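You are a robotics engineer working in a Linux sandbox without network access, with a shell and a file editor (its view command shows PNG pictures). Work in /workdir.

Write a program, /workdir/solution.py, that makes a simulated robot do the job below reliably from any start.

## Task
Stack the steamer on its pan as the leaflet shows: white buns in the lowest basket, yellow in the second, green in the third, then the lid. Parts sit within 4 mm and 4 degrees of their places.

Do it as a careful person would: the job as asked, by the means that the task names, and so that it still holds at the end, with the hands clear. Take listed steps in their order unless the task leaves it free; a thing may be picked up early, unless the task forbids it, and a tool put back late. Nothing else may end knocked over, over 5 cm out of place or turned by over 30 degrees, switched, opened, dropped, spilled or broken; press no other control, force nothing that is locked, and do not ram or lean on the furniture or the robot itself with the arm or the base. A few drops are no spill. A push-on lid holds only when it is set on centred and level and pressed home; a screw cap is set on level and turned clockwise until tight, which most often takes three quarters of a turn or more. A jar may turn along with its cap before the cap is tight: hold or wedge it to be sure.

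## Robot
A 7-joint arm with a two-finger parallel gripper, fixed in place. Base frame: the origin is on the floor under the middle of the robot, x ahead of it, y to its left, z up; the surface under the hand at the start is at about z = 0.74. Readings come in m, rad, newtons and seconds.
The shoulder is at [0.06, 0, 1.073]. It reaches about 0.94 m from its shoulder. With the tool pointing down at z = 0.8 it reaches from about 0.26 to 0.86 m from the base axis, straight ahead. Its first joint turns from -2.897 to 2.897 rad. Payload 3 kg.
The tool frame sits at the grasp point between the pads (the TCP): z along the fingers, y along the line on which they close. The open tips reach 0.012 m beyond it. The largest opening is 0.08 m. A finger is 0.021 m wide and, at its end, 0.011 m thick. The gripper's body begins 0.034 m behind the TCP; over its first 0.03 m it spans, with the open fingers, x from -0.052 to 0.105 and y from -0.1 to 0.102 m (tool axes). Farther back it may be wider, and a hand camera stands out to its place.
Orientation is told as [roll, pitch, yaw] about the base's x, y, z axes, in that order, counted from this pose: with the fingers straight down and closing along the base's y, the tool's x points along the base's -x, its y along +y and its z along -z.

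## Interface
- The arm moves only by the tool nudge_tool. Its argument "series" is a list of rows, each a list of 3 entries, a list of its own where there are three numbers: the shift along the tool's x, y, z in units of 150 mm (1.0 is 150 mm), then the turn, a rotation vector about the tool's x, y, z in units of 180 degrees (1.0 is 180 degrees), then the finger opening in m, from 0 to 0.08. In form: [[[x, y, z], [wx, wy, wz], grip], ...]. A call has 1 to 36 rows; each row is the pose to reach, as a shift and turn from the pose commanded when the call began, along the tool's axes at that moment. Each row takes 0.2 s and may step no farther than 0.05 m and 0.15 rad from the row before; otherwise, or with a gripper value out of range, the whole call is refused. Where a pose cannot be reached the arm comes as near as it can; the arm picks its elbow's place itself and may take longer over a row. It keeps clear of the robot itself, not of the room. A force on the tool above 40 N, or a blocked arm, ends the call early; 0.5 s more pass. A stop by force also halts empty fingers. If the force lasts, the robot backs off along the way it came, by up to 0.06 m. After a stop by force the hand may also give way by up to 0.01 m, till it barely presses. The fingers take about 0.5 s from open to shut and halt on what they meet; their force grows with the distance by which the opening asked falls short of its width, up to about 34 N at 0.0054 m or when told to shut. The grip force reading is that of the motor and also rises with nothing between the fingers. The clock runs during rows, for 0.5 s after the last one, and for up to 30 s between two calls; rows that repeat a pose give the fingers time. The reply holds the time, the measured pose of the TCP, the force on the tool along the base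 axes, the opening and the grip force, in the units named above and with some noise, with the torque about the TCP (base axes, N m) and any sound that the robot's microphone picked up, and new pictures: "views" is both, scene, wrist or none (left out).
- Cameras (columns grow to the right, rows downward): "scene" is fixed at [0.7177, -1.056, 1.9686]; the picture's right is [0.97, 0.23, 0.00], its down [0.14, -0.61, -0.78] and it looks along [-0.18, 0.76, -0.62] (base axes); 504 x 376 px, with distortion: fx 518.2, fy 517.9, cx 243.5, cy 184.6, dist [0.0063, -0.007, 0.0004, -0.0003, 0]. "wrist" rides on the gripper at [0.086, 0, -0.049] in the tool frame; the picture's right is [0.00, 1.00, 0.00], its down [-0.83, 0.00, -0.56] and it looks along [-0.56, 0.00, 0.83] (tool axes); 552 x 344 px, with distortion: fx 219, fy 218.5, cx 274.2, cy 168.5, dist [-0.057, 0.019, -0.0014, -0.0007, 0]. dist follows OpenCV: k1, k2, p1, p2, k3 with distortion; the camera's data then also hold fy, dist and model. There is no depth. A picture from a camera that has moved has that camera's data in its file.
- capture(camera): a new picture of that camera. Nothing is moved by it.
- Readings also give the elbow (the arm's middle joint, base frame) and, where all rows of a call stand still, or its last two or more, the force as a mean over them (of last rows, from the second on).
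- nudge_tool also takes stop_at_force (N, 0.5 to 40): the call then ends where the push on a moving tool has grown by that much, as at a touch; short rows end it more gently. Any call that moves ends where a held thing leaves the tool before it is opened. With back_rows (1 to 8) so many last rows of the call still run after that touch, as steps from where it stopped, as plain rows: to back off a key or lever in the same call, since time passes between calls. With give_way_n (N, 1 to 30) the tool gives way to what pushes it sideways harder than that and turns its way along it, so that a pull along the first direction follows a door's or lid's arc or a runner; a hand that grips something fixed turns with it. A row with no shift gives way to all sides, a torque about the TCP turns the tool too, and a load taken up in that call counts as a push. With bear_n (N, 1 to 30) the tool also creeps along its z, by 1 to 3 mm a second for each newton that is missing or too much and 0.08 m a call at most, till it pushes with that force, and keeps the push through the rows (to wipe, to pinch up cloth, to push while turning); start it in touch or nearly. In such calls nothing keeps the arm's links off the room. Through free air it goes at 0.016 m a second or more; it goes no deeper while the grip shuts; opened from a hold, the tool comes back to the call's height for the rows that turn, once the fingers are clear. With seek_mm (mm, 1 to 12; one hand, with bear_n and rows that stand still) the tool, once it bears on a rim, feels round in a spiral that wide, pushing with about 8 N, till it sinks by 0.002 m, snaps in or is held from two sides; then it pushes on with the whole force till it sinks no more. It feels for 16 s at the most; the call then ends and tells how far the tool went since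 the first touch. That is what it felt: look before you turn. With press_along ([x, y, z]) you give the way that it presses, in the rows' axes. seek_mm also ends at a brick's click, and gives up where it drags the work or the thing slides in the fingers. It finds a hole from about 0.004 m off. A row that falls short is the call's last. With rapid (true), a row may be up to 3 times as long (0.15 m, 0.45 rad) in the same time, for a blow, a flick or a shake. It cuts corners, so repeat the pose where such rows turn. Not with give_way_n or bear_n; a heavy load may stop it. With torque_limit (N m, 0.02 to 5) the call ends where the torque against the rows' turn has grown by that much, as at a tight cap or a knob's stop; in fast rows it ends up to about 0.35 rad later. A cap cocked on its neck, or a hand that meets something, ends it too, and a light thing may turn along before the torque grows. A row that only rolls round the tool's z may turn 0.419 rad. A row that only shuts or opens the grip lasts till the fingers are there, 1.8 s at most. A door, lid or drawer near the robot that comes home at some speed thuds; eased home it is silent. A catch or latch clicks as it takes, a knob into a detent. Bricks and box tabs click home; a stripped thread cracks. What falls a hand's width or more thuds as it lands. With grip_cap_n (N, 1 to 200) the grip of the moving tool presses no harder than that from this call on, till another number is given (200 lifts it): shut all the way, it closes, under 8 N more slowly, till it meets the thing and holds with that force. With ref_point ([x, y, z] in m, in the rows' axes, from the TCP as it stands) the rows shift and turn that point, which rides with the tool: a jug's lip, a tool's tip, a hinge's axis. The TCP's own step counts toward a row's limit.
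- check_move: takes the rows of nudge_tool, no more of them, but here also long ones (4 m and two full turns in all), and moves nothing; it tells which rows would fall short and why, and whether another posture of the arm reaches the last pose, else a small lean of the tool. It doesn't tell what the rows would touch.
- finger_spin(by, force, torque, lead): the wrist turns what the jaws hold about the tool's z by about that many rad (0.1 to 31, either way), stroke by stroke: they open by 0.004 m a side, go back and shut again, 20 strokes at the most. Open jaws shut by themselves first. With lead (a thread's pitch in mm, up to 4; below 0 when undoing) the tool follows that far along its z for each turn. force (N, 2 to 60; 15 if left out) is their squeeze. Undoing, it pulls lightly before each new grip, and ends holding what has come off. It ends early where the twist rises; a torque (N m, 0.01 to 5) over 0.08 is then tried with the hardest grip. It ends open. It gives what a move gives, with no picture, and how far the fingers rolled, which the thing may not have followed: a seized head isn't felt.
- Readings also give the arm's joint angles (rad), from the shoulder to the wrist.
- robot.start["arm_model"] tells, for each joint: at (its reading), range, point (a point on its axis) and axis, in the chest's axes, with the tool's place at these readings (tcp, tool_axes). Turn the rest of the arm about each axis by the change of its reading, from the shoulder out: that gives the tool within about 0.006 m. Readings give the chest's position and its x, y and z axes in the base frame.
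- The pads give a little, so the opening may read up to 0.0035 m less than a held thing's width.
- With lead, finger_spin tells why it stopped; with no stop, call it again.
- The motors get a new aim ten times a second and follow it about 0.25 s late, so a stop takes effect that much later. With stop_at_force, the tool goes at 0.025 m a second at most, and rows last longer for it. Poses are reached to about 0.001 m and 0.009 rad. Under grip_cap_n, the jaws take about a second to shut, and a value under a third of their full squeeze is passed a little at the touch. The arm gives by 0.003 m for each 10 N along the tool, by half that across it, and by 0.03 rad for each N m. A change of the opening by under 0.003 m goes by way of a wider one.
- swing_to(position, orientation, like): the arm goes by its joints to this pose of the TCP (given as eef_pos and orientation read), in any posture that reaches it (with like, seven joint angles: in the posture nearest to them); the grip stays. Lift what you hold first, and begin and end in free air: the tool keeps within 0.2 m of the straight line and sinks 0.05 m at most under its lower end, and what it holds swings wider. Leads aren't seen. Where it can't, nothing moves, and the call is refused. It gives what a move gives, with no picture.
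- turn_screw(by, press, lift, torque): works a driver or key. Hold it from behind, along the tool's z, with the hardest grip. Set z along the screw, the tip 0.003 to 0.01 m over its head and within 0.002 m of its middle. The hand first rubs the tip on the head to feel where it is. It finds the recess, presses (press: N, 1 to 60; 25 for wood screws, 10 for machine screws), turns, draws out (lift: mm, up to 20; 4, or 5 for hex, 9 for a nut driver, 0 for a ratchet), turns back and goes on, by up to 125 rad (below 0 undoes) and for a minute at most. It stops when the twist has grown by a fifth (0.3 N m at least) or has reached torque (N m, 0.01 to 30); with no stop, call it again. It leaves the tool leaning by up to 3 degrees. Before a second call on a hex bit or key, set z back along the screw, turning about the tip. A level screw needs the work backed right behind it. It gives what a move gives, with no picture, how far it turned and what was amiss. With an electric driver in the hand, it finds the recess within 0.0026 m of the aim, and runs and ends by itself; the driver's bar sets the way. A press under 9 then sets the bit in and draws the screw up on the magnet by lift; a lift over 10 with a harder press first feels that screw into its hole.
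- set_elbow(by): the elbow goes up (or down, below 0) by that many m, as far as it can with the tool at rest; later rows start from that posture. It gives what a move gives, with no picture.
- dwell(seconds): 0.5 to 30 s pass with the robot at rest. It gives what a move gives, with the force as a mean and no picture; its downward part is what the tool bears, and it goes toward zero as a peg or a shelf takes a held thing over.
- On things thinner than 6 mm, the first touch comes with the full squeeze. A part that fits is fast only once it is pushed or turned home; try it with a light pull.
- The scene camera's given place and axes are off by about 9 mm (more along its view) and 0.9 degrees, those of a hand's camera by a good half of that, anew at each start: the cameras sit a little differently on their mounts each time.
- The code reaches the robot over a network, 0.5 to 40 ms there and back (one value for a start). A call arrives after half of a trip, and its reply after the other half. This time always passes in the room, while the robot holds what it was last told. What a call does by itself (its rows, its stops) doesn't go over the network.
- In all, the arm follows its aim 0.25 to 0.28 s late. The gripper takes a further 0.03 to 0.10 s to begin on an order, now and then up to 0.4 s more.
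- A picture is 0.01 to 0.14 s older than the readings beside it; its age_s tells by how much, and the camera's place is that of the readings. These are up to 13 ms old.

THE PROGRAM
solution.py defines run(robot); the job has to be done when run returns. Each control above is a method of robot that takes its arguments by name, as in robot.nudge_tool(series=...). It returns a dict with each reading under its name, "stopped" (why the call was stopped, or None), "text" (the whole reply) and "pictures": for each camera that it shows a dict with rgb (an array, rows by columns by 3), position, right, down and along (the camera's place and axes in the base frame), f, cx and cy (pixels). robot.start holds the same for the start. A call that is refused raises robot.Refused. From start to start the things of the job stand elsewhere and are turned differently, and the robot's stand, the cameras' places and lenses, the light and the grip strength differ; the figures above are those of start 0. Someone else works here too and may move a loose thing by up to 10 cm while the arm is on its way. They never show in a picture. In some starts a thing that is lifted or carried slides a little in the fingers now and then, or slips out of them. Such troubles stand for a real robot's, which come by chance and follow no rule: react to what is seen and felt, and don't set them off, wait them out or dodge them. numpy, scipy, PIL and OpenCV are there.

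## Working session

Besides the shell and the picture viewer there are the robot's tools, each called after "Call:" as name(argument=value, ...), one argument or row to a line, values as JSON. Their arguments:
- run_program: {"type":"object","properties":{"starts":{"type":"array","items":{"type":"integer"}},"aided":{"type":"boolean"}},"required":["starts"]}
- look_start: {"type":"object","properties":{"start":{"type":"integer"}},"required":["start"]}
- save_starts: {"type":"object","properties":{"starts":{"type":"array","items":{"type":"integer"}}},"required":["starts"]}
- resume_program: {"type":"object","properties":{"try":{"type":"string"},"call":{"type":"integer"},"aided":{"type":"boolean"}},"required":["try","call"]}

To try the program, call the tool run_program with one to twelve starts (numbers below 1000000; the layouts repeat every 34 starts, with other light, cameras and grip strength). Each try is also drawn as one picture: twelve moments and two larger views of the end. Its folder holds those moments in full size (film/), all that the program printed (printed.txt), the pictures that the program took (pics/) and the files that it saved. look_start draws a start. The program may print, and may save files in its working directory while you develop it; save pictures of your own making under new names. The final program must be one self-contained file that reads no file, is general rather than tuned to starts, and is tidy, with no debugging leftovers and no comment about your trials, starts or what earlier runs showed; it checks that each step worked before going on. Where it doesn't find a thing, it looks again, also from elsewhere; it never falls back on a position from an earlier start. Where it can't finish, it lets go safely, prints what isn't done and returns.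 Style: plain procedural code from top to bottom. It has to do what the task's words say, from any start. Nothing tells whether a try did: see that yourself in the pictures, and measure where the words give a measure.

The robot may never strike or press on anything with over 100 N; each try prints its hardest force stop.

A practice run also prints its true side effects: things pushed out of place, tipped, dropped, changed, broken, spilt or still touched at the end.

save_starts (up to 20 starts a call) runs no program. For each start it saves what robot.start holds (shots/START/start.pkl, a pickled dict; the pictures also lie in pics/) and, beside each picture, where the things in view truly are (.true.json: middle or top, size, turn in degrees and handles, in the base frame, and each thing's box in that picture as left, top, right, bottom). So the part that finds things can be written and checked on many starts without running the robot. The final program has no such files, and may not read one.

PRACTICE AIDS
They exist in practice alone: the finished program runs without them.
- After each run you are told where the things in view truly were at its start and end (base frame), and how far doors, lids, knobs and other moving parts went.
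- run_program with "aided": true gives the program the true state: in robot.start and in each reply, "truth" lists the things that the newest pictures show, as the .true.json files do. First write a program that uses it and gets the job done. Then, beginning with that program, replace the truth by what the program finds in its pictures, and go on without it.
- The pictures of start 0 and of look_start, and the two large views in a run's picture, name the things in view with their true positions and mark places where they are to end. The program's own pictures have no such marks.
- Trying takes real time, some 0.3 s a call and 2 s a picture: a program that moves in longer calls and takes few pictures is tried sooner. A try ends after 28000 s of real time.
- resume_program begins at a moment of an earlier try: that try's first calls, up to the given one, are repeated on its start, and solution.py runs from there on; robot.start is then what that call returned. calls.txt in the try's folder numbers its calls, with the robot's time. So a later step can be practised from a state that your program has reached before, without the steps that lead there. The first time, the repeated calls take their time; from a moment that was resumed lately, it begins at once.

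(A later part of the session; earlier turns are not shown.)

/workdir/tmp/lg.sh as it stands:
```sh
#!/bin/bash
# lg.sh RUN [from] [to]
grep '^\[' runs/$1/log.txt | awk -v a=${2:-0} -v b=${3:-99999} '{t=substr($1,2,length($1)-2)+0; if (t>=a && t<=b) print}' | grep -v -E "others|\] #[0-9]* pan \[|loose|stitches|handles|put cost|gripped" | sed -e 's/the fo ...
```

Call:
run_program(
  starts=[140,144,146,147,149,150,152,153,154,155,156,158],
  aided=true,
)

```text
start 140: the program ran to its end; ended at 922 s after 551 calls; force stops 0; side effects: none; picture: runs/039_start140/film.png
truly, at the start (base frame, m): steamer pan middle [0.29, 0.383, 0.775], turned -2.0 degrees; steamer basket middle [0.06, 0.395, 0.766], turned 10.0 degrees; white bun middle [0.44, 0.41, 0.76], turned 0.0 degrees; white bun middle [0.51, 0.479, 0.76], turned 50.0 degrees; white bun middle [0.585, 0.563, 0.76], turned 151.0 degrees; steamer basket middle [-0.17, 0.541, 0.766], turned -131.0 degrees; yellow bun middle [0.566, 0.396, 0.76], turned 59.0 degrees; yellow bun middle [0.648, 0.478, 0.756], turned 120.0 degrees; yellow bun middle [0.545, 0.664, 0.756], turned 76.0 degrees; steamer basket middle [0.064, 0.608, 0.766], turned 177.0 degrees; green bun middle [0.466, 0.308, 0.756], turned -54.0 degrees; green bun middle [0.625, 0.679, 0.756], turned -110.0 degrees; green bun middle [0.492, 0.554, 0.76], turned 1.0 degrees; woven lid middle [0.269, 0.604, 0.763], turned -7.0 degrees
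truly, at the end (base frame, m): steamer pan middle [0.29, 0.383, 0.775], turned -2.0 degrees; steamer basket middle [0.29, 0.383, 0.828], turned -2.0 degrees; steamer basket middle [0.291, 0.383, 0.916], turned 178.0 degrees; steamer basket middle [0.29, 0.383, 0.872], turned 178.0 degrees; woven lid middle [0.291, 0.383, 0.957], turned -2.0 degrees
Looking again: the basket is not where it was.
Looking again: the basket slipped out.
The steamer is stacked.

start 144: the program ran to its end; ended at 679 s after 417 calls; force stops 0; side effects: none; picture: runs/039_start144/film.png
truly, at the start (base frame, m): steamer pan middle [0.23, 0.4, 0.775], turned 0.0 degrees; steamer basket middle [0.038, 0.384, 0.766], turned 4.0 degrees; white bun middle [0.362, 0.347, 0.756], turned -115.0 degrees; white bun middle [0.38, 0.464, 0.76], turned -93.0 degrees; white bun middle [0.535, 0.57, 0.76], turned 100.0 degrees; steamer basket middle [-0.192, 0.492, 0.766], turned -50.0 degrees; yellow bun middle [0.47, 0.418, 0.76], turned -78.0 degrees; yellow bun middle [0.553, 0.65, 0.756], turned 129.0 degrees; yellow bun middle [0.462, 0.538, 0.76], turned -66.0 degrees; steamer basket middle [0.038, 0.595, 0.766], turned 83.0 degrees; green bun middle [0.584, 0.322, 0.756], turned 129.0 degrees; green bun middle [0.639, 0.507, 0.756], turned 39.0 degrees; green bun middle [0.425, 0.66, 0.756], turned 180.0 degrees; woven lid middle [0.228, 0.61, 0.763], turned 0.0 degrees; bun tray middle [0.465, 0.5, 0.746], turned 0.0 degrees
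truly, at the end (base frame, m): steamer pan middle [0.23, 0.4, 0.775], turned 0.0 degrees; steamer basket middle [0.229, 0.4, 0.828], turned 0.0 degrees; steamer basket middle [0.23, 0.401, 0.916], turned 180.0 degrees; steamer basket middle [0.23, 0.4, 0.872], turned 0.0 degrees; woven lid middle [0.23, 0.4, 0.957], turned 0.0 degrees
The steamer is stacked.

start 146: the program ran to its end; ended at 690 s after 421 calls; force stops 0; side effects: none; picture: runs/039_start146/film.png
truly, at the start (base frame, m): steamer pan middle [0.188, 0.425, 0.775], turned -46.0 degrees; steamer basket middle [0.024, 0.578, 0.766], turned -51.0 degrees; white bun middle [0.273, 0.282, 0.756], turned 99.0 degrees; white bun middle [0.435, 0.343, 0.76], turned 5.0 degrees; white bun middle [0.534, 0.343, 0.76], turned 55.0 degrees; steamer basket middle [-0.075, 0.803, 0.766], turned 126.0 degrees; yellow bun middle [0.337, 0.353, 0.76], turned -34.0 degrees; yellow bun middle [0.588, 0.263, 0.756], turned -79.0 degrees; yellow bun middle [0.483, 0.529, 0.756], turned -60.0 degrees; steamer basket middle [0.196, 0.733, 0.766], turned 24.0 degrees; green bun middle [0.397, 0.094, 0.756], turned 78.0 degrees; green bun middle [0.647, 0.413, 0.756], turned 57.0 degrees; green bun middle [0.548, 0.471, 0.756], turned -97.0 degrees; woven lid middle [0.351, 0.584, 0.763], turned -44.0 degrees; bun tray middle [0.435, 0.343, 0.746], turned -45.0 degrees
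truly, at the end (base frame, m): steamer pan middle [0.188, 0.425, 0.775], turned -46.0 degrees; steamer basket middle [0.187, 0.425, 0.828], turned -46.0 degrees; steamer basket middle [0.187, 0.425, 0.916], turned 134.0 degrees; steamer basket middle [0.187, 0.426, 0.872], turned -46.0 degrees; woven lid middle [0.187, 0.425, 0.957], turned -46.0 degrees
truly, parts that move: light switch rocker turns from -7 (shut) to 7 (open) degrees: -7 at the start, -7 to -7 on the way, -7 at the end
The steamer is stacked.

start 147: the program ran to its end; ended at 728 s after 451 calls; force stops 0; side effects: none; picture: runs/039_start147/film.png
truly, at the start (base frame, m): steamer pan middle [0.291, 0.39, 0.775], turned -1.0 degrees; steamer basket middle [0.077, 0.391, 0.766], turned 0.0 degrees; white bun middle [0.425, 0.31, 0.756], turned 26.0 degrees; white bun middle [0.513, 0.342, 0.756], turned 131.0 degrees; white bun middle [0.685, 0.511, 0.756], turned 4.0 degrees; steamer basket middle [-0.154, 0.594, 0.766], turned 107.0 degrees; yellow bun middle [0.515, 0.43, 0.76], turned 17.0 degrees; yellow bun middle [0.623, 0.677, 0.756], turned 89.0 degrees; yellow bun middle [0.434, 0.664, 0.756], turned -95.0 degrees; steamer basket middle [0.075, 0.597, 0.766], turned 83.0 degrees; green bun middle [0.655, 0.41, 0.756], turned 53.0 degrees; green bun middle [0.506, 0.564, 0.76], turned -80.0 degrees; green bun middle [0.551, 0.668, 0.756], turned 13.0 degrees; woven lid middle [0.293, 0.596, 0.763], turned 2.0 degrees; bun tray middle [0.515, 0.5, 0.746], turned 0.0 degrees
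truly, at the end (base frame, m): steamer pan middle [0.291, 0.39, 0.775], turned -1.0 degrees; steamer basket middle [0.291, 0.39, 0.828], turned -1.0 degrees; steamer basket middle [0.291, 0.39, 0.916], turned -1.0 degrees; steamer basket middle [0.291, 0.391, 0.872], turned -1.0 degrees; woven lid middle [0.29, 0.39, 0.957], turned -1.0 degrees
The steamer is stacked.

start 149: the program ran to its end; ended at 671 s after 413 calls; force stops 0; side effects: none; picture: runs/039_start149/film.png
truly, at the start (base frame, m): steamer pan middle [0.284, 0.374, 0.775], turned -44.0 degrees; steamer basket middle [0.087, 0.497, 0.766], turned -48.0 degrees; white bun middle [0.432, 0.232, 0.76], turned -44.0 degrees; white bun middle [0.402, 0.088, 0.756], turned 125.0 degrees; white bun middle [0.602, 0.209, 0.76], turned 129.0 degrees; steamer basket middle [0.076, 0.784, 0.766], turned 115.0 degrees; yellow bun middle [0.482, 0.183, 0.76], turned -27.0 degrees; yellow bun middle [0.312, 0.192, 0.756], turned 107.0 degrees; yellow bun middle [0.572, 0.455, 0.756], turned 56.0 degrees; steamer basket middle [0.262, 0.644, 0.766], turned 45.0 degrees; green bun middle [0.552, 0.133, 0.76], turned -89.0 degrees; green bun middle [0.573, 0.299, 0.76], turned 123.0 degrees; green bun middle [0.718, 0.288, 0.756], turned 10.0 degrees; woven lid middle [0.423, 0.521, 0.763], turned -44.0 degrees
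truly, at the end (base frame, m): steamer pan middle [0.284, 0.374, 0.775], turned -44.0 degrees; steamer basket middle [0.284, 0.375, 0.828], turned -44.0 degrees; steamer basket middle [0.285, 0.374, 0.916], turned 136.0 degrees; steamer basket middle [0.284, 0.375, 0.872], turned -43.0 degrees; woven lid middle [0.284, 0.374, 0.957], turned -43.0 degrees
truly, parts that move: light switch rocker turns from -7 (shut) to 7 (open) degrees: -7 at the start, -7 to -7 on the way, -7 at the end
The steamer is stacked.

start 150: the program ran to its end; ended at 777 s after 451 calls; force stops 0; side effects: none; picture: runs/039_start150/film.png
truly, at the start (base frame, m): steamer pan middle [0.18, 0.45, 0.775], turned 0.0 degrees; steamer basket middle [-0.031, 0.431, 0.766], turned 5.0 degrees; white bun middle [0.426, 0.369, 0.756], turned -21.0 degrees; white bun middle [0.517, 0.374, 0.756], turned 129.0 degrees; white bun middle [0.491, 0.728, 0.756], turned 73.0 degrees; steamer basket middle [-0.242, 0.553, 0.766], turned -114.0 degrees; yellow bun middle [0.461, 0.49, 0.76], turned -42.0 degrees; yellow bun middle [0.325, 0.713, 0.756], turned -93.0 degrees; yellow bun middle [0.405, 0.717, 0.756], turned 73.0 degrees; steamer basket middle [-0.015, 0.64, 0.766], turned 80.0 degrees; green bun middle [0.308, 0.387, 0.756], turned -1.0 degrees; green bun middle [0.345, 0.55, 0.76], turned 84.0 degrees; green bun middle [0.497, 0.625, 0.76], turned -100.0 degrees; woven lid middle [0.2, 0.657, 0.763], turned -3.0 degrees
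truly, at the end (base frame, m): steamer pan middle [0.18, 0.45, 0.775], turned 0.0 degrees; steamer basket middle [0.181, 0.449, 0.828], turned 0.0 degrees; steamer basket middle [0.181, 0.45, 0.916], turned 180.0 degrees; steamer basket middle [0.181, 0.45, 0.872], turned 0.0 degrees; woven lid middle [0.181, 0.45, 0.957], turned 0.0 degrees
The steamer is stacked.

start 152: the program ran to its end; ended at 816 s after 501 calls; force stops 0; side effects: none; picture: runs/039_start152/film.png
truly, at the start (base frame, m): steamer pan middle [0.19, 0.433, 0.775], turned -44.0 degrees; steamer basket middle [0.058, 0.567, 0.766], turned -42.0 degrees; white bun middle [0.336, 0.343, 0.76], turned -45.0 degrees; white bun middle [0.621, 0.412, 0.756], turned -169.0 degrees; white bun middle [0.436, 0.445, 0.76], turned 136.0 degrees; steamer basket middle [-0.103, 0.684, 0.766], turned -54.0 degrees; yellow bun middle [0.415, 0.248, 0.76], turned 175.0 degrees; yellow bun middle [0.265, 0.276, 0.756], turned 62.0 degrees; yellow bun middle [0.545, 0.459, 0.756], turned -55.0 degrees; steamer basket middle [0.191, 0.725, 0.766], turned 39.0 degrees; green bun middle [0.563, 0.208, 0.756], turned -51.0 degrees; green bun middle [0.352, 0.19, 0.756], turned 57.0 degrees; green bun middle [0.484, 0.392, 0.76], turned 89.0 degrees; woven lid middle [0.356, 0.592, 0.763], turned -53.0 degrees; bun tray middle [0.435, 0.343, 0.746], turned -45.0 degrees; leaflet middle [0.527, 0.714, 0.873], turned -43.0 degrees
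truly, at the end (base frame, m): steamer pan middle [0.19, 0.433, 0.775], turned -44.0 degrees; steamer basket middle [0.19, 0.435, 0.828], turned -44.0 degrees; steamer basket middle [0.19, 0.435, 0.916], turned -44.0 degrees; steamer basket middle [0.19, 0.434, 0.872], turned 136.0 degrees; woven lid middle [0.19, 0.434, 0.957], turned -44.0 degrees
truly, parts that move: light switch rocker turns from -7 (shut) to 7 (open) degrees: -7 at the start, -7 to -7 on the way, -7 at the end
Looking again: the lid slipped out.
The steamer is stacked.

start 153: the program ran to its end; ended at 1605 s after 1002 calls; force stops 0; side effects: none; picture: runs/039_start153/film.png
truly, at the start (base frame, m): steamer pan middle [0.244, 0.457, 0.775], turned -2.0 degrees; steamer basket middle [0.044, 0.418, 0.766], turned -1.0 degrees; white bun middle [0.394, 0.365, 0.756], turned 88.0 degrees; white bun middle [0.637, 0.575, 0.756], turned 169.0 degrees; white bun middle [0.535, 0.62, 0.76], turned 100.0 degrees; steamer basket middle [-0.24, 0.494, 0.766], turned 127.0 degrees; yellow bun middle [0.641, 0.448, 0.756], turned 11.0 degrees; yellow bun middle [0.505, 0.542, 0.76], turned 32.0 degrees; yellow bun middle [0.423, 0.624, 0.76], turned 179.0 degrees; steamer basket middle [0.023, 0.656, 0.766], turned 82.0 degrees; green bun middle [0.501, 0.375, 0.756], turned 45.0 degrees; green bun middle [0.466, 0.465, 0.76], turned -10.0 degrees; green bun middle [0.455, 0.714, 0.756], turned -57.0 degrees; woven lid middle [0.245, 0.681, 0.763], turned 2.0 degrees
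truly, at the end (base frame, m): steamer pan middle [0.244, 0.457, 0.775], turned -2.0 degrees; steamer basket middle [0.244, 0.458, 0.828], turned -2.0 degrees; steamer basket middle [0.243, 0.458, 0.916], turned -2.0 degrees; steamer basket middle [0.243, 0.458, 0.872], turned 179.0 degrees; green bun middle [0.244, 0.494, 0.916], turned 67.0 degrees; green bun middle [0.212, 0.44, 0.916], turned 92.0 degrees; woven lid middle [0.245, 0.681, 0.763], turned 2.0 degrees
Looking again: the basket is not where it was.
Looking again: the white bun slipped out.
Looking again: the green bun slipped out.
Looking again: the green bun is not where it was.
Looking again: the green bun is not where it was.
Looking again: the fingers have no room round the green bun.
Looking again: the green bun is not where it was.
Looking again: the green bun slipped out.
Looking again: no green bun is in sight.
Looking again: no green bun is in sight.
Looking again: no green bun is in sight.
Looking again: no green bun is in sight.
Looking again: no green bun is in sight.
Looking again: no green bun is in sight.
Looking again: no green bun is in sight.
Looking again: no green bun is in sight.
Looking again: no green bun is in sight.
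Looking again: no green bun is in sight.
Looking again: no green bun is in sight.
Looking again: no green bun is in sight.
Looking again: no green bun is in sight.
Looking again: no green bun is in sight.
Not done. Not in place: 1 lid(s), 1 green bun(s).

start 154: the program ran to its end; ended at 718 s after 438 calls; force stops 0; side effects: none; picture: runs/039_start154/film.png
truly, at the start (base frame, m): steamer pan middle [0.289, 0.38, 0.775], turned 3.0 degrees; steamer basket middle [0.083, 0.395, 0.766], turned 0.0 degrees; white bun middle [0.445, 0.43, 0.76], turned 0.0 degrees; white bun middle [0.457, 0.312, 0.756], turned 175.0 degrees; white bun middle [0.684, 0.553, 0.756], turned 88.0 degrees; steamer basket middle [-0.108, 0.479, 0.766], turned 59.0 degrees; yellow bun middle [0.665, 0.423, 0.756], turned 41.0 degrees; yellow bun middle [0.634, 0.66, 0.756], turned -71.0 degrees; yellow bun middle [0.438, 0.55, 0.76], turned 6.0 degrees; steamer basket middle [0.085, 0.59, 0.766], turned 80.0 degrees; green bun middle [0.572, 0.295, 0.756], turned -9.0 degrees; green bun middle [0.56, 0.516, 0.76], turned 68.0 degrees; green bun middle [0.464, 0.665, 0.756], turned -7.0 degrees; woven lid middle [0.282, 0.61, 0.763], turned 6.0 degrees; leaflet middle [0.36, 0.817, 0.873], turned 0.0 degrees
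truly, at the end (base frame, m): steamer pan middle [0.289, 0.38, 0.775], turned 3.0 degrees; steamer basket middle [0.289, 0.38, 0.828], turned 3.0 degrees; steamer basket middle [0.288, 0.38, 0.916], turned 3.0 degrees; steamer basket middle [0.289, 0.38, 0.872], turned 3.0 degrees; woven lid middle [0.289, 0.38, 0.957], turned 3.0 degrees
The steamer is stacked.

start 155: the program ran to its end; ended at 734 s after 459 calls; force stops 0; side effects: none; picture: runs/039_start155/film.png
truly, at the start (base frame, m): steamer pan middle [0.387, -0.19, 0.775], turned -87.0 degrees; steamer basket middle [0.368, 0.014, 0.766], turned -77.0 degrees; white bun middle [0.329, -0.383, 0.756], turned -125.0 degrees; white bun middle [0.509, -0.57, 0.756], turned 30.0 degrees; white bun middle [0.57, -0.485, 0.76], turned 10.0 degrees; steamer basket middle [0.525, 0.289, 0.766], turned 32.0 degrees; yellow bun middle [0.306, -0.499, 0.756], turned 33.0 degrees; yellow bun middle [0.5, -0.485, 0.76], turned -23.0 degrees; yellow bun middle [0.57, -0.345, 0.76], turned 27.0 degrees; steamer basket middle [0.631, 0.031, 0.766], turned -32.0 degrees; green bun middle [0.391, -0.586, 0.756], turned -5.0 degrees; green bun middle [0.671, -0.36, 0.756], turned -36.0 degrees; green bun middle [0.612, -0.595, 0.756], turned 152.0 degrees; woven lid middle [0.606, -0.184, 0.763], turned -92.0 degrees
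truly, at the end (base frame, m): steamer pan middle [0.387, -0.19, 0.775], turned -87.0 degrees; steamer basket middle [0.387, -0.191, 0.828], turned -87.0 degrees; steamer basket middle [0.387, -0.19, 0.916], turned -87.0 degrees; steamer basket middle [0.387, -0.191, 0.872], turned -87.0 degrees; woven lid middle [0.386, -0.19, 0.957], turned -87.0 degrees
Looking again: the fingers met something on the way to the green bun.
The steamer is stacked.

start 156: the program ran to its end; ended at 781 s after 460 calls; force stops 0; side effects: none; picture: runs/039_start156/film.png
truly, at the start (base frame, m): steamer pan middle [0.495, 0.158, 0.775], turned -43.0 degrees; steamer basket middle [0.332, 0.278, 0.766], turned -31.0 degrees; white bun middle [0.538, 0.002, 0.756], turned 73.0 degrees; white bun middle [0.926, 0.057, 0.756], turned -35.0 degrees; white bun middle [0.71, 0.171, 0.76], turned -99.0 degrees; steamer basket middle [0.198, 0.582, 0.766], turned -162.0 degrees; yellow bun middle [0.59, -0.074, 0.756], turned -86.0 degrees; yellow bun middle [0.808, 0.19, 0.756], turned 111.0 degrees; yellow bun middle [0.76, 0.252, 0.756], turned -33.0 degrees; steamer basket middle [0.479, 0.437, 0.766], turned 36.0 degrees; green bun middle [0.698, -0.114, 0.756], turned -27.0 degrees; green bun middle [0.64, 0.103, 0.76], turned 62.0 degrees; green bun middle [0.885, 0.144, 0.756], turned -12.0 degrees; woven lid middle [0.636, 0.308, 0.763], turned -45.0 degrees
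truly, at the end (base frame, m): steamer pan middle [0.495, 0.158, 0.775], turned -43.0 degrees; steamer basket middle [0.495, 0.158, 0.828], turned -43.0 degrees; steamer basket middle [0.495, 0.158, 0.916], turned 137.0 degrees; steamer basket middle [0.496, 0.159, 0.872], turned -44.0 degrees; woven lid middle [0.495, 0.158, 0.957], turned -43.0 degrees
The steamer is stacked.

start 158: the program ran to its end; ended at 788 s after 471 calls; force stops 0; side effects: none; picture: runs/039_start158/film.png
truly, at the start (base frame, m): steamer pan middle [0.339, 0.438, 0.775], turned -45.0 degrees; steamer basket middle [0.169, 0.587, 0.766], turned -33.0 degrees; white bun middle [0.365, 0.259, 0.756], turned -35.0 degrees; white bun middle [0.658, 0.208, 0.756], turned 59.0 degrees; white bun middle [0.799, 0.356, 0.756], turned -79.0 degrees; steamer basket middle [0.062, 0.811, 0.766], turned 20.0 degrees; yellow bun middle [0.527, 0.293, 0.76], turned -28.0 degrees; yellow bun middle [0.492, 0.195, 0.756], turned 90.0 degrees; yellow bun middle [0.629, 0.511, 0.756], turned 145.0 degrees; steamer basket middle [0.338, 0.74, 0.766], turned 33.0 degrees; green bun middle [0.576, 0.244, 0.76], turned -11.0 degrees; green bun middle [0.666, 0.371, 0.76], turned 95.0 degrees; green bun middle [0.704, 0.467, 0.756], turned -61.0 degrees; woven lid middle [0.51, 0.578, 0.763], turned -47.0 degrees; bun tray middle [0.576, 0.343, 0.746], turned -45.0 degrees
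truly, at the end (base frame, m): steamer pan middle [0.339, 0.438, 0.775], turned -45.0 degrees; steamer basket middle [0.34, 0.439, 0.828], turned -45.0 degrees; steamer basket middle [0.339, 0.439, 0.916], turned -45.0 degrees; steamer basket middle [0.339, 0.438, 0.872], turned -45.0 degrees; woven lid middle [0.339, 0.438, 0.957], turned -45.0 degrees
truly, parts that move: light switch rocker turns from -7 (shut) to 7 (open) degrees: -7 at the start, -7 to -7 on the way, -7 at the end
Looking again: the fingers missed the white bun.
The steamer is stacked.
```

```bash
cd /workdir && ls runs | tail -20 && python3 tmp/acc.py 039 2>&1 | tail -40
```

```text
033_start104
033_start69
033_start71
033_start73
033_start74
033_start75
037_start46
038_start46
039_start140
039_start144
039_start146
039_start147
039_start149
039_start150
039_start152
039_start153
039_start154
039_start155
039_start156
039_start158
039_start140 pan moved 0.0 B0.0 w0.6 w0.3 w0.3 B0.0 y0.6 y0.3 y0.3 B1.0 g0.9 g0.8 g0.3 B0.0 g0.3 g0.3 L1.0 L1.0
039_start144 pan moved 0.0 B1.0 w0.5 w0.8 w0.5 B0.0 y1.1 y0.7 y0.5 B1.0 g0.5 g0.7 g1.4 B1.0 g0.5 g0.7 g0.5 L0.0 L1.0
039_start146 pan moved 0.0 B1.0 w0.7 w0.9 w0.9 B1.4 y1.4 y1.3 y0.4 B1.0 g1.3 g0.9 g0.9 B2.0 g1.4 g0.9 g0.9 L1.0 L1.0
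039_start147 pan moved 0.0 B0.0 w0.6 w0.3 w0.7 B1.0 y0.6 y0.3 y0.4 B0.0 g0.8 g1.7 g0.4 B1.4 g2.2 g2.5 g1.2/1 L1.0 L1.0
039_start149 pan moved 0.0 B1.0 w1.0 w0.4 w1.4 B1.0/1 y1.0 y0.4 y0.9 B1.0 g0.4 g0.4 g0.9 B0.0 g0.4/1 g1.0/1 g1.4/1 L0.0/1 L0.0/1
039_start150 pan moved 0.0 B1.4 w1.1 w1.0 w0.8 B1.0 y1.1 y1.0 y0.8 B1.0 g1.1 g0.7 g0.5 B2.2 g0.5 g2.9 g1.9/1 L1.0 L1.0
039_start152 pan moved 0.0 B2.0 w1.0 w1.3 w1.1 B1.0 y0.8 y1.3 y1.1 B2.0 g0.8 g1.8 g1.4 B2.2 g1.0 g1.8 g1.5 L1.0 L1.0
039_start153 pan moved 0.0 B1.0 w0.6 w1.2 w1.3 B1.4/1 y1.4 y1.4 y1.6 B1.4 g1.4 g0.3 y1.6 B2.2 g0.6/1 g1.2
039_start154 pan moved 0.0 B0.0 w1.7 w1.6 w1.5 B0.0 y0.5 y0.4 y0.6 B1.0 g0.5 g1.2 g0.7 B1.0 g1.2 g1.4/1 g1.5 L0.0 L0.0
039_start155 pan moved 0.0 B1.0 w0.5 w1.2 w0.6 B1.0 y1.7 y0.6 y0.7 B0.0 g1.5 g1.2 g0.7 B1.0 g1.5 g0.4 g0.6 L1.0 L1.0
039_start156 pan moved 0.0 B0.0 w0.7 w0.6 w1.1 B1.4/-1 y1.1 y0.9 y1.1 B0.0 g0.7 g0.9 g1.1 B1.4 g1.7 g1.0 g0.7 L0.0 L1.0
039_start158 pan moved 0.0 B1.4 w1.2 w2.3 w0.6 B0.0 y0.3 y1.4 y0.5 B1.0 g0.3 g1.6 g1.4 B1.0 g0.8 g1.6/1 g2.0 L0.0 L0.0
```

```bash
cd /workdir && W=170 tmp/lg.sh 039_start153 | tail -150; ls runs/039_start153
```

```text
[66] #44 TROUBLE the basket is not where it was
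[132] #87 calibration 6 [-0.0011 0.0052 0.0072 -0.0101 0.0044 0.0003 -0.2403 0.4945 0.7398 0.124 ] 0.1188
[172] #96 grip basket 1.7369 [-0.0144 0.0726 0.039 ] 11.25 0.0 0.036
[175] #99 seen basket [0.0439 0.4185 0.7398] moved [-0.0002 -0.0002 0.0002] []
[181] #102 closed 0.0114 [-0.0005 -0.0005 0.0007]
[189] #108 held basket [ 0.0007 -0.0006 -0.0001] [ 0.3486 -0.1633 0.0997]
[197] #112 touch [0.0003 0.0004 0.0012]
[207] #119 placed basket [ 0.0001 0.0004 -0.0001] 0.164
[207] #119 grip white 3.8332 [ 0.0056 -0.0021 0.022 ] -20.0 0.0 0.066
[214] #123 seen white [0.3938 0.3647 0.7398] moved [ 0.0004 -0.0005 0. ] [(1.0, 0.36)]
[221] #126 closed 0.0461 [ 0.0003 -0.0002 -0.0002]
[226] #132 stopped stopped in row 6: the held thing left the tool; the commanded pose is now the measured one [0.4 0.3622 0.8307] [0.0, -1.0, -0.4] None
[226] #132 TROUBLE the white bun slipped out
[259] #159 grip white 3.4502 [-0.0056 -0.0021 0.022 ] -160.0 0.0 0.066
[277] #163 seen white [0.4176 0.3643 0.7398] moved [ 0.0005 -0.001 0. ] [(1.0, 0.36)]
[284] #166 closed 0.0471 [-0.0001 0.0002 0. ]
[300] #177 touch [0.0002 0. 0.0001]
[309] #184 inspect white [0.2448 0.4946 0.8122] 0.0005 [(0.94, 0.39), (0.44, 0.13, 0.49, 152, -60)]
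[309] #184 grip white 5.7565 [0.0021 0.0056 0.022 ] -110.0 0.0 0.066
[318] #189 seen white [0.5356 0.6197 0.7438] moved [-0.0001 -0.0031 0. ] [(0.94, 0.21)]
[318] #189 grip white 5.7658 [0.0021 0.0056 0.022 ] -110.0 0.0 0.066
[321] #192 seen white [0.5352 0.6196 0.7438] moved [-0.0004 -0.0001 0. ] [(0.94, 0.27)]
[328] #195 closed 0.047 [ 0.0002 -0.0004 0.0002]
[344] #206 touch [ 0.0006 0. -0.0002]
[354] #213 inspect white [0.2128 0.44 0.8122] 0.0009 [(0.9, 0.41), (0.64, 0.51), (0.43, 0.13, 0.67, 93, -135)]
[354] #213 inspect white [0.2452 0.494 0.8122] 0.0003 [(0.9, 0.41), (0.64, 0.51), (0.43, 0.13, 0.67, 93, -135)]
[354] #213 grip white 4.1952 [-0.0066 -0.0024 0.0213] -160.0 5.7296 0.066
[360] #217 seen white [0.6368 0.5752 0.7398] moved [-0.001 -0.0029 0. ] [(1.0, 0.42)]
[360] #217 grip white 4.2389 [-0.0066 -0.0024 0.0213] -160.0 5.7296 0.066
[363] #220 seen white [0.6367 0.5755 0.7398] moved [-0.0001 0.0003 0. ] [(1.0, 0.42)]
[370] #223 closed 0.0469 [ 0.0005 0.0001 -0.0002]
[387] #233 touch [ 0.0003 -0.0001 0.0002]
[396] #240 inspect white [0.2755 0.4384 0.8122] 0.0006 [(0.81, 0.47), (0.74, 0.42), (0.6, 0.49)]
[396] #240 inspect white [0.2119 0.4399 0.8122] 0.0003 [(0.81, 0.47), (0.74, 0.42), (0.6, 0.49)]
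[396] #240 inspect white [0.2443 0.4933 0.8122] 0.0008 [(0.81, 0.47), (0.74, 0.42), (0.6, 0.49)]
[416] #246 grip basket 2.1587 [0.0411 0.0615 0.039 ] 146.25 0.0 0.036
[419] #249 seen basket [-0.0184 0.739 0.7393] moved [ 0.0008 0.0001 -0.0002] [(0.6, 0.49)]
[425] #252 closed 0.0115 [-0.0008 -0.0008 0.0006]
[436] #260 held basket [0.0006 0.0001 0.0003] [ 0.643 -0.104 0.2635]
[444] #264 touch [-0.0006 0.0007 0.0002]
[454] #271 placed basket [-0.0008 0.0006 -0.0003] 0.1306
[454] #271 grip yellow 3.8022 [ 0.001 -0.0059 0.022 ] -80.0 0.0 0.066
[463] #276 seen yellow [0.4234 0.6238 0.7438] moved [ 0.0006 -0.0014 0. ] [(1.0, 0.28)]
[470] #279 closed 0.0461 [ 0.0003 -0.0007 0.0002]
[484] #290 stopped stopped in row 6: as much as was asked; the commanded pos [0.2434 0.4872 0.8827] [0.2, -0.2, 0.3] 3
[487] #292 touch [-0.0002 -0.0008 0.0044]
[496] #299 inspect yellow [0.2443 0.4941 0.8562] 0.0002 [(0.99, 0.46), (0.0, 0.12, 0.0, 93, -150)]
[496] #299 grip yellow 4.0403 [0.0024 0.0066 0.0213] -110.0 5.7296 0.066
[505] #303 seen yellow [0.5054 0.5419 0.7438] moved [ 0.0004 -0.0008 0. ] [(0.97, 0.28)]
[513] #306 closed 0.0466 [ 0.0005 0.0003 -0.0003]
[529] #317 touch [-0.0001 0.0004 0.0002]
[538] #324 inspect yellow [0.2443 0.4938 0.8562] 0.0004 [(1.0, 0.49), (1.0, 0.43), (0.0, 0.13, 0.0, 93, 15)]
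[538] #324 inspect yellow [0.2117 0.4408 0.8562] 0.0007 [(1.0, 0.49), (1.0, 0.43), (0.0, 0.13, 0.0, 93, 15)]
[538] #324 grip yellow 4.0245 [0.0071 0. 0.0213] 180.0 5.7296 0.066
[546] #328 seen yellow [0.6412 0.4476 0.7398] moved [ 0.0012 -0.0003 0. ] [(1.0, 0.41)]
[553] #331 closed 0.0463 [-0.0005 0.0006 0.0004]
[570] #342 touch [-0.0001 0. 0.0003]
[579] #349 inspect yellow [0.2439 0.4943 0.8562] 0.0004 [(0.99, 0.55), (0.9, 0.47), (1.0, 0.56)]
[579] #349 inspect yellow [0.211 0.441 0.8562] 0.0007 [(0.99, 0.55), (0.9, 0.47), (1.0, 0.56)]
[579] #349 inspect yellow [0.2744 0.4392 0.8562] 0.0004 [(0.99, 0.55), (0.9, 0.47), (1.0, 0.56)]
[594] #356 grip basket 1.7639 [0.0726 0.0144 0.039 ] -78.75 0.0 0.036
[597] #359 seen basket [-0.2405 0.4945 0.7398] moved [ 0.0001 -0.0003 0.0005] [(1.0, 0.56)]
[604] #362 closed 0.0115 [0.0001 0.0004 0.0002]
[613] #369 held basket [ 0.0004 -0.0007 0.0006] [ 0.0389 -0.5042 0.1307]
[621] #373 touch [ 0.0003 -0.0001 0.0011]
[630] #380 placed basket [ 0.0002 0.0006 -0.0003] 0.2331
[630] #380 grip green 8.7459 [-0.007 -0.0041 0.0239] -150.0 11.4592 0.066
[638] #384 seen green [0.4662 0.4647 0.7438] moved [ 0.0007 -0.0005 0. ] [(0.99, 0.37)]
[645] #387 closed 0.0459 [ 0.0004 -0.0001 -0.0003]
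[652] #394 stopped the held thing left the tool; the commanded pose is now the measured one [0.4592 0.4608 1.029 ] [0.1, 0.1, 0.6] None
[652] #394 TROUBLE the green bun slipped out
[681] #420 grip green 18.7212 [ 0. -0.0001 0.0262] 100.0 22.9183 0.066
[681] #420 path -0.01 [0.6485 0.2507 1.1704] [0.2201 0.5906 0.836 ]
[708] #423 TROUBLE the green bun is not where it was
[746] #453 grip green 18.7211 [ 0. -0.0001 0.0262] 100.0 22.9183 0.066
[746] #453 path -0.0096 [0.6059 0.3303 1.17 ] [0.2208 0.5904 0.836 ]
[778] #456 TROUBLE the green bun is not where it was
[814] #485 grip green 18.7216 [ 0. -0.0001 0.0262] 100.0 22.9183 0.066
[814] #485 path -0.0098 [0.6768 0.1665 1.1699] [0.2208 0.5912 0.836 ]
[839] #490 seen green [0.2091 0.5843 0.7642] moved [-0.0117 -0.0069 0.0244] [(0.33, 0.05, 0.64, 93, 30)]
[839] #490 TROUBLE the fingers have no room round the green bun
[877] #519 grip green 18.7227 [ 0. -0.0001 0.0262] 100.0 22.9183 0.066
[877] #519 path -0.0101 [0.6474 0.2517 1.1703] [0.2201 0.5907 0.836 ]
[899] #522 TROUBLE the green bun is not where it was
[940] #552 grip green 3.3794 [-0.0021 -0.0056 0.022 ] -110.0 0.0 0.066
[956] #556 seen green [0.501 0.3748 0.7398] moved [ 0.001 -0.0008 0. ] [(1.0, 0.32)]
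[963] #559 closed 0.0468 [ 0.0002 -0.0004 -0.0004]
[981] #570 touch [ 0.0001 -0.0003 0.0008]
[990] #577 inspect green [0.2445 0.4944 0.9002] 0.0 [(0.97, 0.4), (0.0, 0.13, 0.0, 93, 180)]
[990] #577 grip green 4.2961 [-0.0012 -0.007 0.0213] -100.0 5.7296 0.066
[999] #583 seen green [0.455 0.7138 0.7398] moved [0.001 0.0012 0. ] [(1.0, 0.33)]
[1006] #586 closed 0.0459 [ 0.0003 0.0002 -0.0004]
[1009] #591 stopped stopped in row 7: the held thing left the tool; the commanded pose is now the measured one [0.4533 0.7066 0.7814] [0.1, -0.5, 0.3] None
[1009] #591 TROUBLE the green bun slipped out
[1020] #598 inspect green [0.2447 0.4944 0.9002] 0.0 [(1.0, 0.42), (0.0, 0.08, 0.0, 93, 30)]
[1043] #619 grip green 4.4093 [-0.0024 -0.0066 0.0213] -110.0 5.7296 0.066
[1058] #622 seen green [0.4547 0.7137 0.7398] moved [0.0024 0.0008 0. ] [(1.0, 0.25)]
[1058] #622 grip green 4.3442 [-0.0024 -0.0066 0.0213] -110.0 5.7296 0.066
[1061] #625 seen green [0.4545 0.7137 0.7398] moved [-0.0002 0. 0. ] [(1.0, 0.32)]
[1068] #628 closed 0.0469 [0.0004 0.0001 0.0001]
[1086] #639 touch [ 0.0003 -0.0001 0. ]
[1096] #646 inspect green [0.2114 0.4403 0.9002] 0.0002 [(1.0, 0.42), (0.99, 0.49), (0.0, 0.13, 0.0, 93, -60)]
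[1096] #646 inspect green [0.2445 0.4943 0.9002] 0.0001 [(1.0, 0.42), (0.99, 0.49), (0.0, 0.13, 0.0, 93, -60)]
[1096] #646 TROUBLE no green bun is in sight
[1102] #651 inspect green [0.2111 0.4404 0.9002] 0.0003 [(1.0, 0.38), (1.0, 0.5), (0.0, 0.16, 0.0, 93, -30)]
[1102] #651 inspect green [0.2443 0.4944 0.9002] 0.0001 [(1.0, 0.38), (1.0, 0.5), (0.0, 0.16, 0.0, 93, -30)]
[1127] #673 TROUBLE no green bun is in sight
[1145] #679 inspect green [0.2448 0.4943 0.9002] 0.0001 [(1.0, 0.47), (0.96, 0.48), (0.0, 0.12, 0.0, 93, -15)]
[1145] #679 inspect green [0.2121 0.4403 0.9002] 0.0005 [(1.0, 0.47), (0.96, 0.48), (0.0, 0.12, 0.0, 93, -15)]
[1166] #700 TROUBLE no green bun is in sight
[1184] #706 inspect green [0.2447 0.4945 0.9002] 0.0001 [(1.0, 0.44), (0.97, 0.49), (0.0, 0.16, 0.0, 93, 180)]
[1184] #706 inspect green [0.2119 0.4405 0.9002] 0.0003 [(1.0, 0.44), (0.97, 0.49), (0.0, 0.16, 0.0, 93, 180)]
[1206] #727 TROUBLE no green bun is in sight
[1222] #733 inspect green [0.2448 0.4943 0.9002] 0.0002 [(1.0, 0.44), (0.99, 0.49), (0.0, 0.14, 0.0, 93, -90)]
[1222] #733 inspect green [0.2121 0.4404 0.9002] 0.0004 [(1.0, 0.44), (0.99, 0.49), (0.0, 0.14, 0.0, 93, -90)]
[1244] #754 TROUBLE no green bun is in sight
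[1261] #760 inspect green [0.2446 0.4945 0.9002] 0.0001 [(1.0, 0.49), (0.97, 0.48), (0.0, 0.17, 0.0, 93, 150)]
[1261] #760 inspect green [0.2119 0.4404 0.9002] 0.0003 [(1.0, 0.49), (0.97, 0.48), (0.0, 0.17, 0.0, 93, 150)]
[1282] #781 TROUBLE no green bun is in sight
[1299] #787 inspect green [0.2448 0.4945 0.9002] 0.0002 [(1.0, 0.48), (0.99, 0.48), (0.0, 0.18, 0.0, 93, 165)]
[1299] #787 inspect green [0.2121 0.4404 0.9002] 0.0004 [(1.0, 0.48), (0.99, 0.48), (0.0, 0.18, 0.0, 93, 165)]
[1322] #808 TROUBLE no green bun is in sight
[1341] #814 inspect green [0.2448 0.4945 0.9002] 0.0002 [(1.0, 0.45), (1.0, 0.45), (0.0, 0.14, 0.0, 93, -90)]
[1341] #814 inspect green [0.212 0.4404 0.9002] 0.0004 [(1.0, 0.45), (1.0, 0.45), (0.0, 0.14, 0.0, 93, -90)]
[1363] #835 TROUBLE no green bun is in sight
[1378] #841 inspect green [0.2447 0.4944 0.9002] 0.0001 [(0.99, 0.46), (1.0, 0.49), (0.0, 0.13, 0.0, 93, -165)]
[1378] #841 inspect green [0.212 0.4405 0.9002] 0.0004 [(0.99, 0.46), (1.0, 0.49), (0.0, 0.13, 0.0, 93, -165)]
[1399] #862 TROUBLE no green bun is in sight
[1416] #868 inspect green [0.2446 0.4943 0.9002] 0.0 [(1.0, 0.46), (0.97, 0.48), (0.0, 0.16, 0.0, 93, 105)]
[1416] #868 inspect green [0.212 0.4403 0.9002] 0.0004 [(1.0, 0.46), (0.97, 0.48), (0.0, 0.16, 0.0, 93, 105)]
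[1437] #889 TROUBLE no green bun is in sight
[1453] #895 inspect green [0.2446 0.4945 0.9002] 0.0001 [(1.0, 0.46), (0.97, 0.49), (0.0, 0.13, 0.0, 93, 165)]
[1453] #895 inspect green [0.2118 0.4404 0.9002] 0.0003 [(1.0, 0.46), (0.97, 0.49), (0.0, 0.13, 0.0, 93, 165)]
[1473] #916 TROUBLE no green bun is in sight
[1490] #922 inspect green [0.2447 0.4941 0.9002] 0.0001 [(0.99, 0.45), (1.0, 0.44), (0.0, 0.14, 0.0, 93, 90)]
[1490] #922 inspect green [0.2119 0.4402 0.9002] 0.0004 [(0.99, 0.45), (1.0, 0.44), (0.0, 0.14, 0.0, 93, 90)]
[1511] #943 TROUBLE no green bun is in sight
[1527] #949 inspect green [0.2446 0.4946 0.9002] 0.0002 [(1.0, 0.48), (0.99, 0.49), (0.0, 0.14, 0.0, 93, 165)]
[1527] #949 inspect green [0.2118 0.4405 0.9002] 0.0003 [(1.0, 0.48), (0.99, 0.49), (0.0, 0.14, 0.0, 93, 165)]
[1548] #970 TROUBLE no green bun is in sight
[1567] #976 inspect green [0.2447 0.4946 0.9002] 0.0001 [(1.0, 0.48), (0.97, 0.48), (0.0, 0.11, 0.0, 93, 180)]
[1567] #976 inspect green [0.212 0.4406 0.9002] 0.0004 [(1.0, 0.48), (0.97, 0.48), (0.0, 0.11, 0.0, 93, 180)]
[1589] #997 TROUBLE no green bun is in sight
calls.txt
film
film.png
log.txt
pics
printed.txt
record.pkl
solution.py
trouble0.pkl
trouble1.pkl
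trouble10.pkl
trouble11.pkl
trouble12.pkl
trouble13.pkl
trouble14.pkl
trouble15.pkl
trouble16.pkl
trouble17.pkl
trouble18.pkl
trouble19.pkl
trouble2.pkl
trouble20.pkl
trouble21.pkl
trouble3.pkl
trouble4.pkl
trouble5.pkl
trouble6.pkl
trouble7.pkl
trouble8.pkl
trouble9.pkl
```

```bash
cd /workdir && cat tmp/common.py tmp/mm.py tmp/crop.py; wc -l src/*.py; cat runs/039_start153/printed.txt | tail -20
```

```text
OFFLINE=1
import sys,glob,pickle,time,json; sys.path.insert(0,'/workdir/tmp')
from truth import truth
exec(''.join(open('/workdir/src/'+f).read() for f in ('a_head.py','dev.py','b_see.py','c_measure.py','d_move.py','e_survey.py','f_job.py')))
arm["shoulder"]=np.array([0.06,0,1.073]); arm["failed"]=[]
world.update(mount=np.zeros(6), table=0.74, pan=None, tray=None, leaflet=None, loose=[], stack=[], laid=[], spots=[], missed=[], blocked=[], stalls=0)
GAINS={}; world['gains']=np.ones(3,np.float32)
def pic(run,n):
    if run not in GAINS:
        first=[k for k in nums(run) if k>0][0]; GAINS[run]=white_balance({'rgb':cv2.imread(f'/workdir/runs/{run}/pics/{first:03d}_wrist.png')[...,::-1]})
    world['gains']=GAINS[run]
    d=json.load(open(f'/workdir/runs/{run}/pics/{n:03d}_wrist.json')); d['rgb']=cv2.imread(f'/workdir/runs/{run}/pics/{n:03d}_wrist.png')[...,::-1].copy(); return d
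def V(run,n,op=0.08):
    p=pic(run,n); A=np.array([p[k] for k in ("right","down","along")]).T@np.array([[0, 1, 0], [-CAMERA_ALONG[2], 0, CAMERA_ALONG[0]], CAMERA_ALONG]); v=make_view(p,np.array(p["position"])-A@CAMERA_AT,op); return v
def nums(run): return sorted(int(f.split('/')[-1][:-10]) for f in glob.glob(f'/workdir/runs/{run}/pics/*_wrist.png'))
def calib(run):
    import re
    l=[l for l in open(f'/workdir/runs/{run}/printed.txt') if 'calibration' in l][-1]
    x=np.array(l.split('[')[2].split(']')[0].split(),float); world.update(mount=x[:6],table=x[8]); return x
def rec(run):
    f=open(f'/workdir/runs/{run}/record.pkl','rb'); out=[]
    while True:
        try: out.append(pickle.load(f))
        except EOFError: break
    caps=[r for r in out if r['name']=='capture']; files=sorted((int(f.split('/')[-1].split('_')[0]),f) for f in glob.glob(f'/workdir/runs/{run}/pics/*.png') if not f.split('/')[-1].startswith('000'))
    files=files[max(len(files)-len(caps),0):]
    for r,(n,f) in zip(caps,files): r['pic']=n; r['cam']=f[-9:-4]
    return out
def things(r):
    t=r['reply'].get('truth') or []
    return t['things'] if isinstance(t,dict) else t
def restore(r):
    arm["failed"]=[]
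    arm.update(r['arm']); world.update(r['world'])
def RV(run,r):
    restore(r); p=pic(run,r['pic']); v=make_view(p,r['arm']['p'],r['arm']['width']); return v
exec(open('tmp/common.py').read())
ims=[];C={}
for a in sys.argv[1:]:
    d,n=a.split(':'); R=C.setdefault(d,None) or rec(d); C[d]=R; r=[r for r in R if r['n']==int(n)][0]
    im=cv2.imread(f'runs/{d}/pics/{r["pic"]:03d}_{r["cam"]}.png'); im=cv2.resize(im,(552,344)); cv2.putText(im,a,(5,20),0,0.6,(0,0,255),2); ims.append(im)
c=2 if len(ims)<=4 else 3
while len(ims)%c: ims.append(ims[0]*0)
cv2.imwrite('tmp/a.png',np.vstack([np.hstack(ims[i:i+c]) for i in range(0,len(ims),c)]))
exec(open('tmp/common.py').read())
ims=[];C={}
Z=float(sys.argv[1]); x0,y0,x1,y1=map(int,sys.argv[2].split(','))
for a in sys.argv[3:]:
    d,n=a.split(':'); R=C.setdefault(d,None) or rec(d); C[d]=R; r=[r for r in R if r['n']==int(n)][0]
    im=cv2.imread(f'runs/{d}/pics/{r["pic"]:03d}_{r["cam"]}.png')[y0:y1,x0:x1]; im=cv2.resize(im,None,fx=Z,fy=Z,interpolation=cv2.INTER_CUBIC); cv2.putText(im,a,(5,20),0,0.6,(0,0,255),2); ims.append(im)
c=2 if len(ims)<=4 else 3
while len(ims)%c: ims.append(ims[0]*0)
cv2.imwrite('tmp/a.png',np.vstack([np.hstack(ims[i:i+c]) for i in range(0,len(ims),c)]))
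  128 src/a_head.py
  231 src/b_see.py
  297 src/c_measure.py
  314 src/d_move.py
   29 src/dev.py
  152 src/e_survey.py
  599 src/f_job.py
 1750 total
Looking again: the green bun is not where it was.
Looking again: the green bun is not where it was.
Looking again: the fingers have no room round the green bun.
Looking again: the green bun is not where it was.
Looking again: the green bun slipped out.
Looking again: no green bun is in sight.
Looking again: no green bun is in sight.
Looking again: no green bun is in sight.
Looking again: no green bun is in sight.
Looking again: no green bun is in sight.
Looking again: no green bun is in sight.
Looking again: no green bun is in sight.
Looking again: no green bun is in sight.
Looking again: no green bun is in sight.
Looking again: no green bun is in sight.
Looking again: no green bun is in sight.
Looking again: no green bun is in sight.
Looking again: no green bun is in sight.
Looking again: no green bun is in sight.
Not done. Not in place: 1 lid(s), 1 green bun(s).
```

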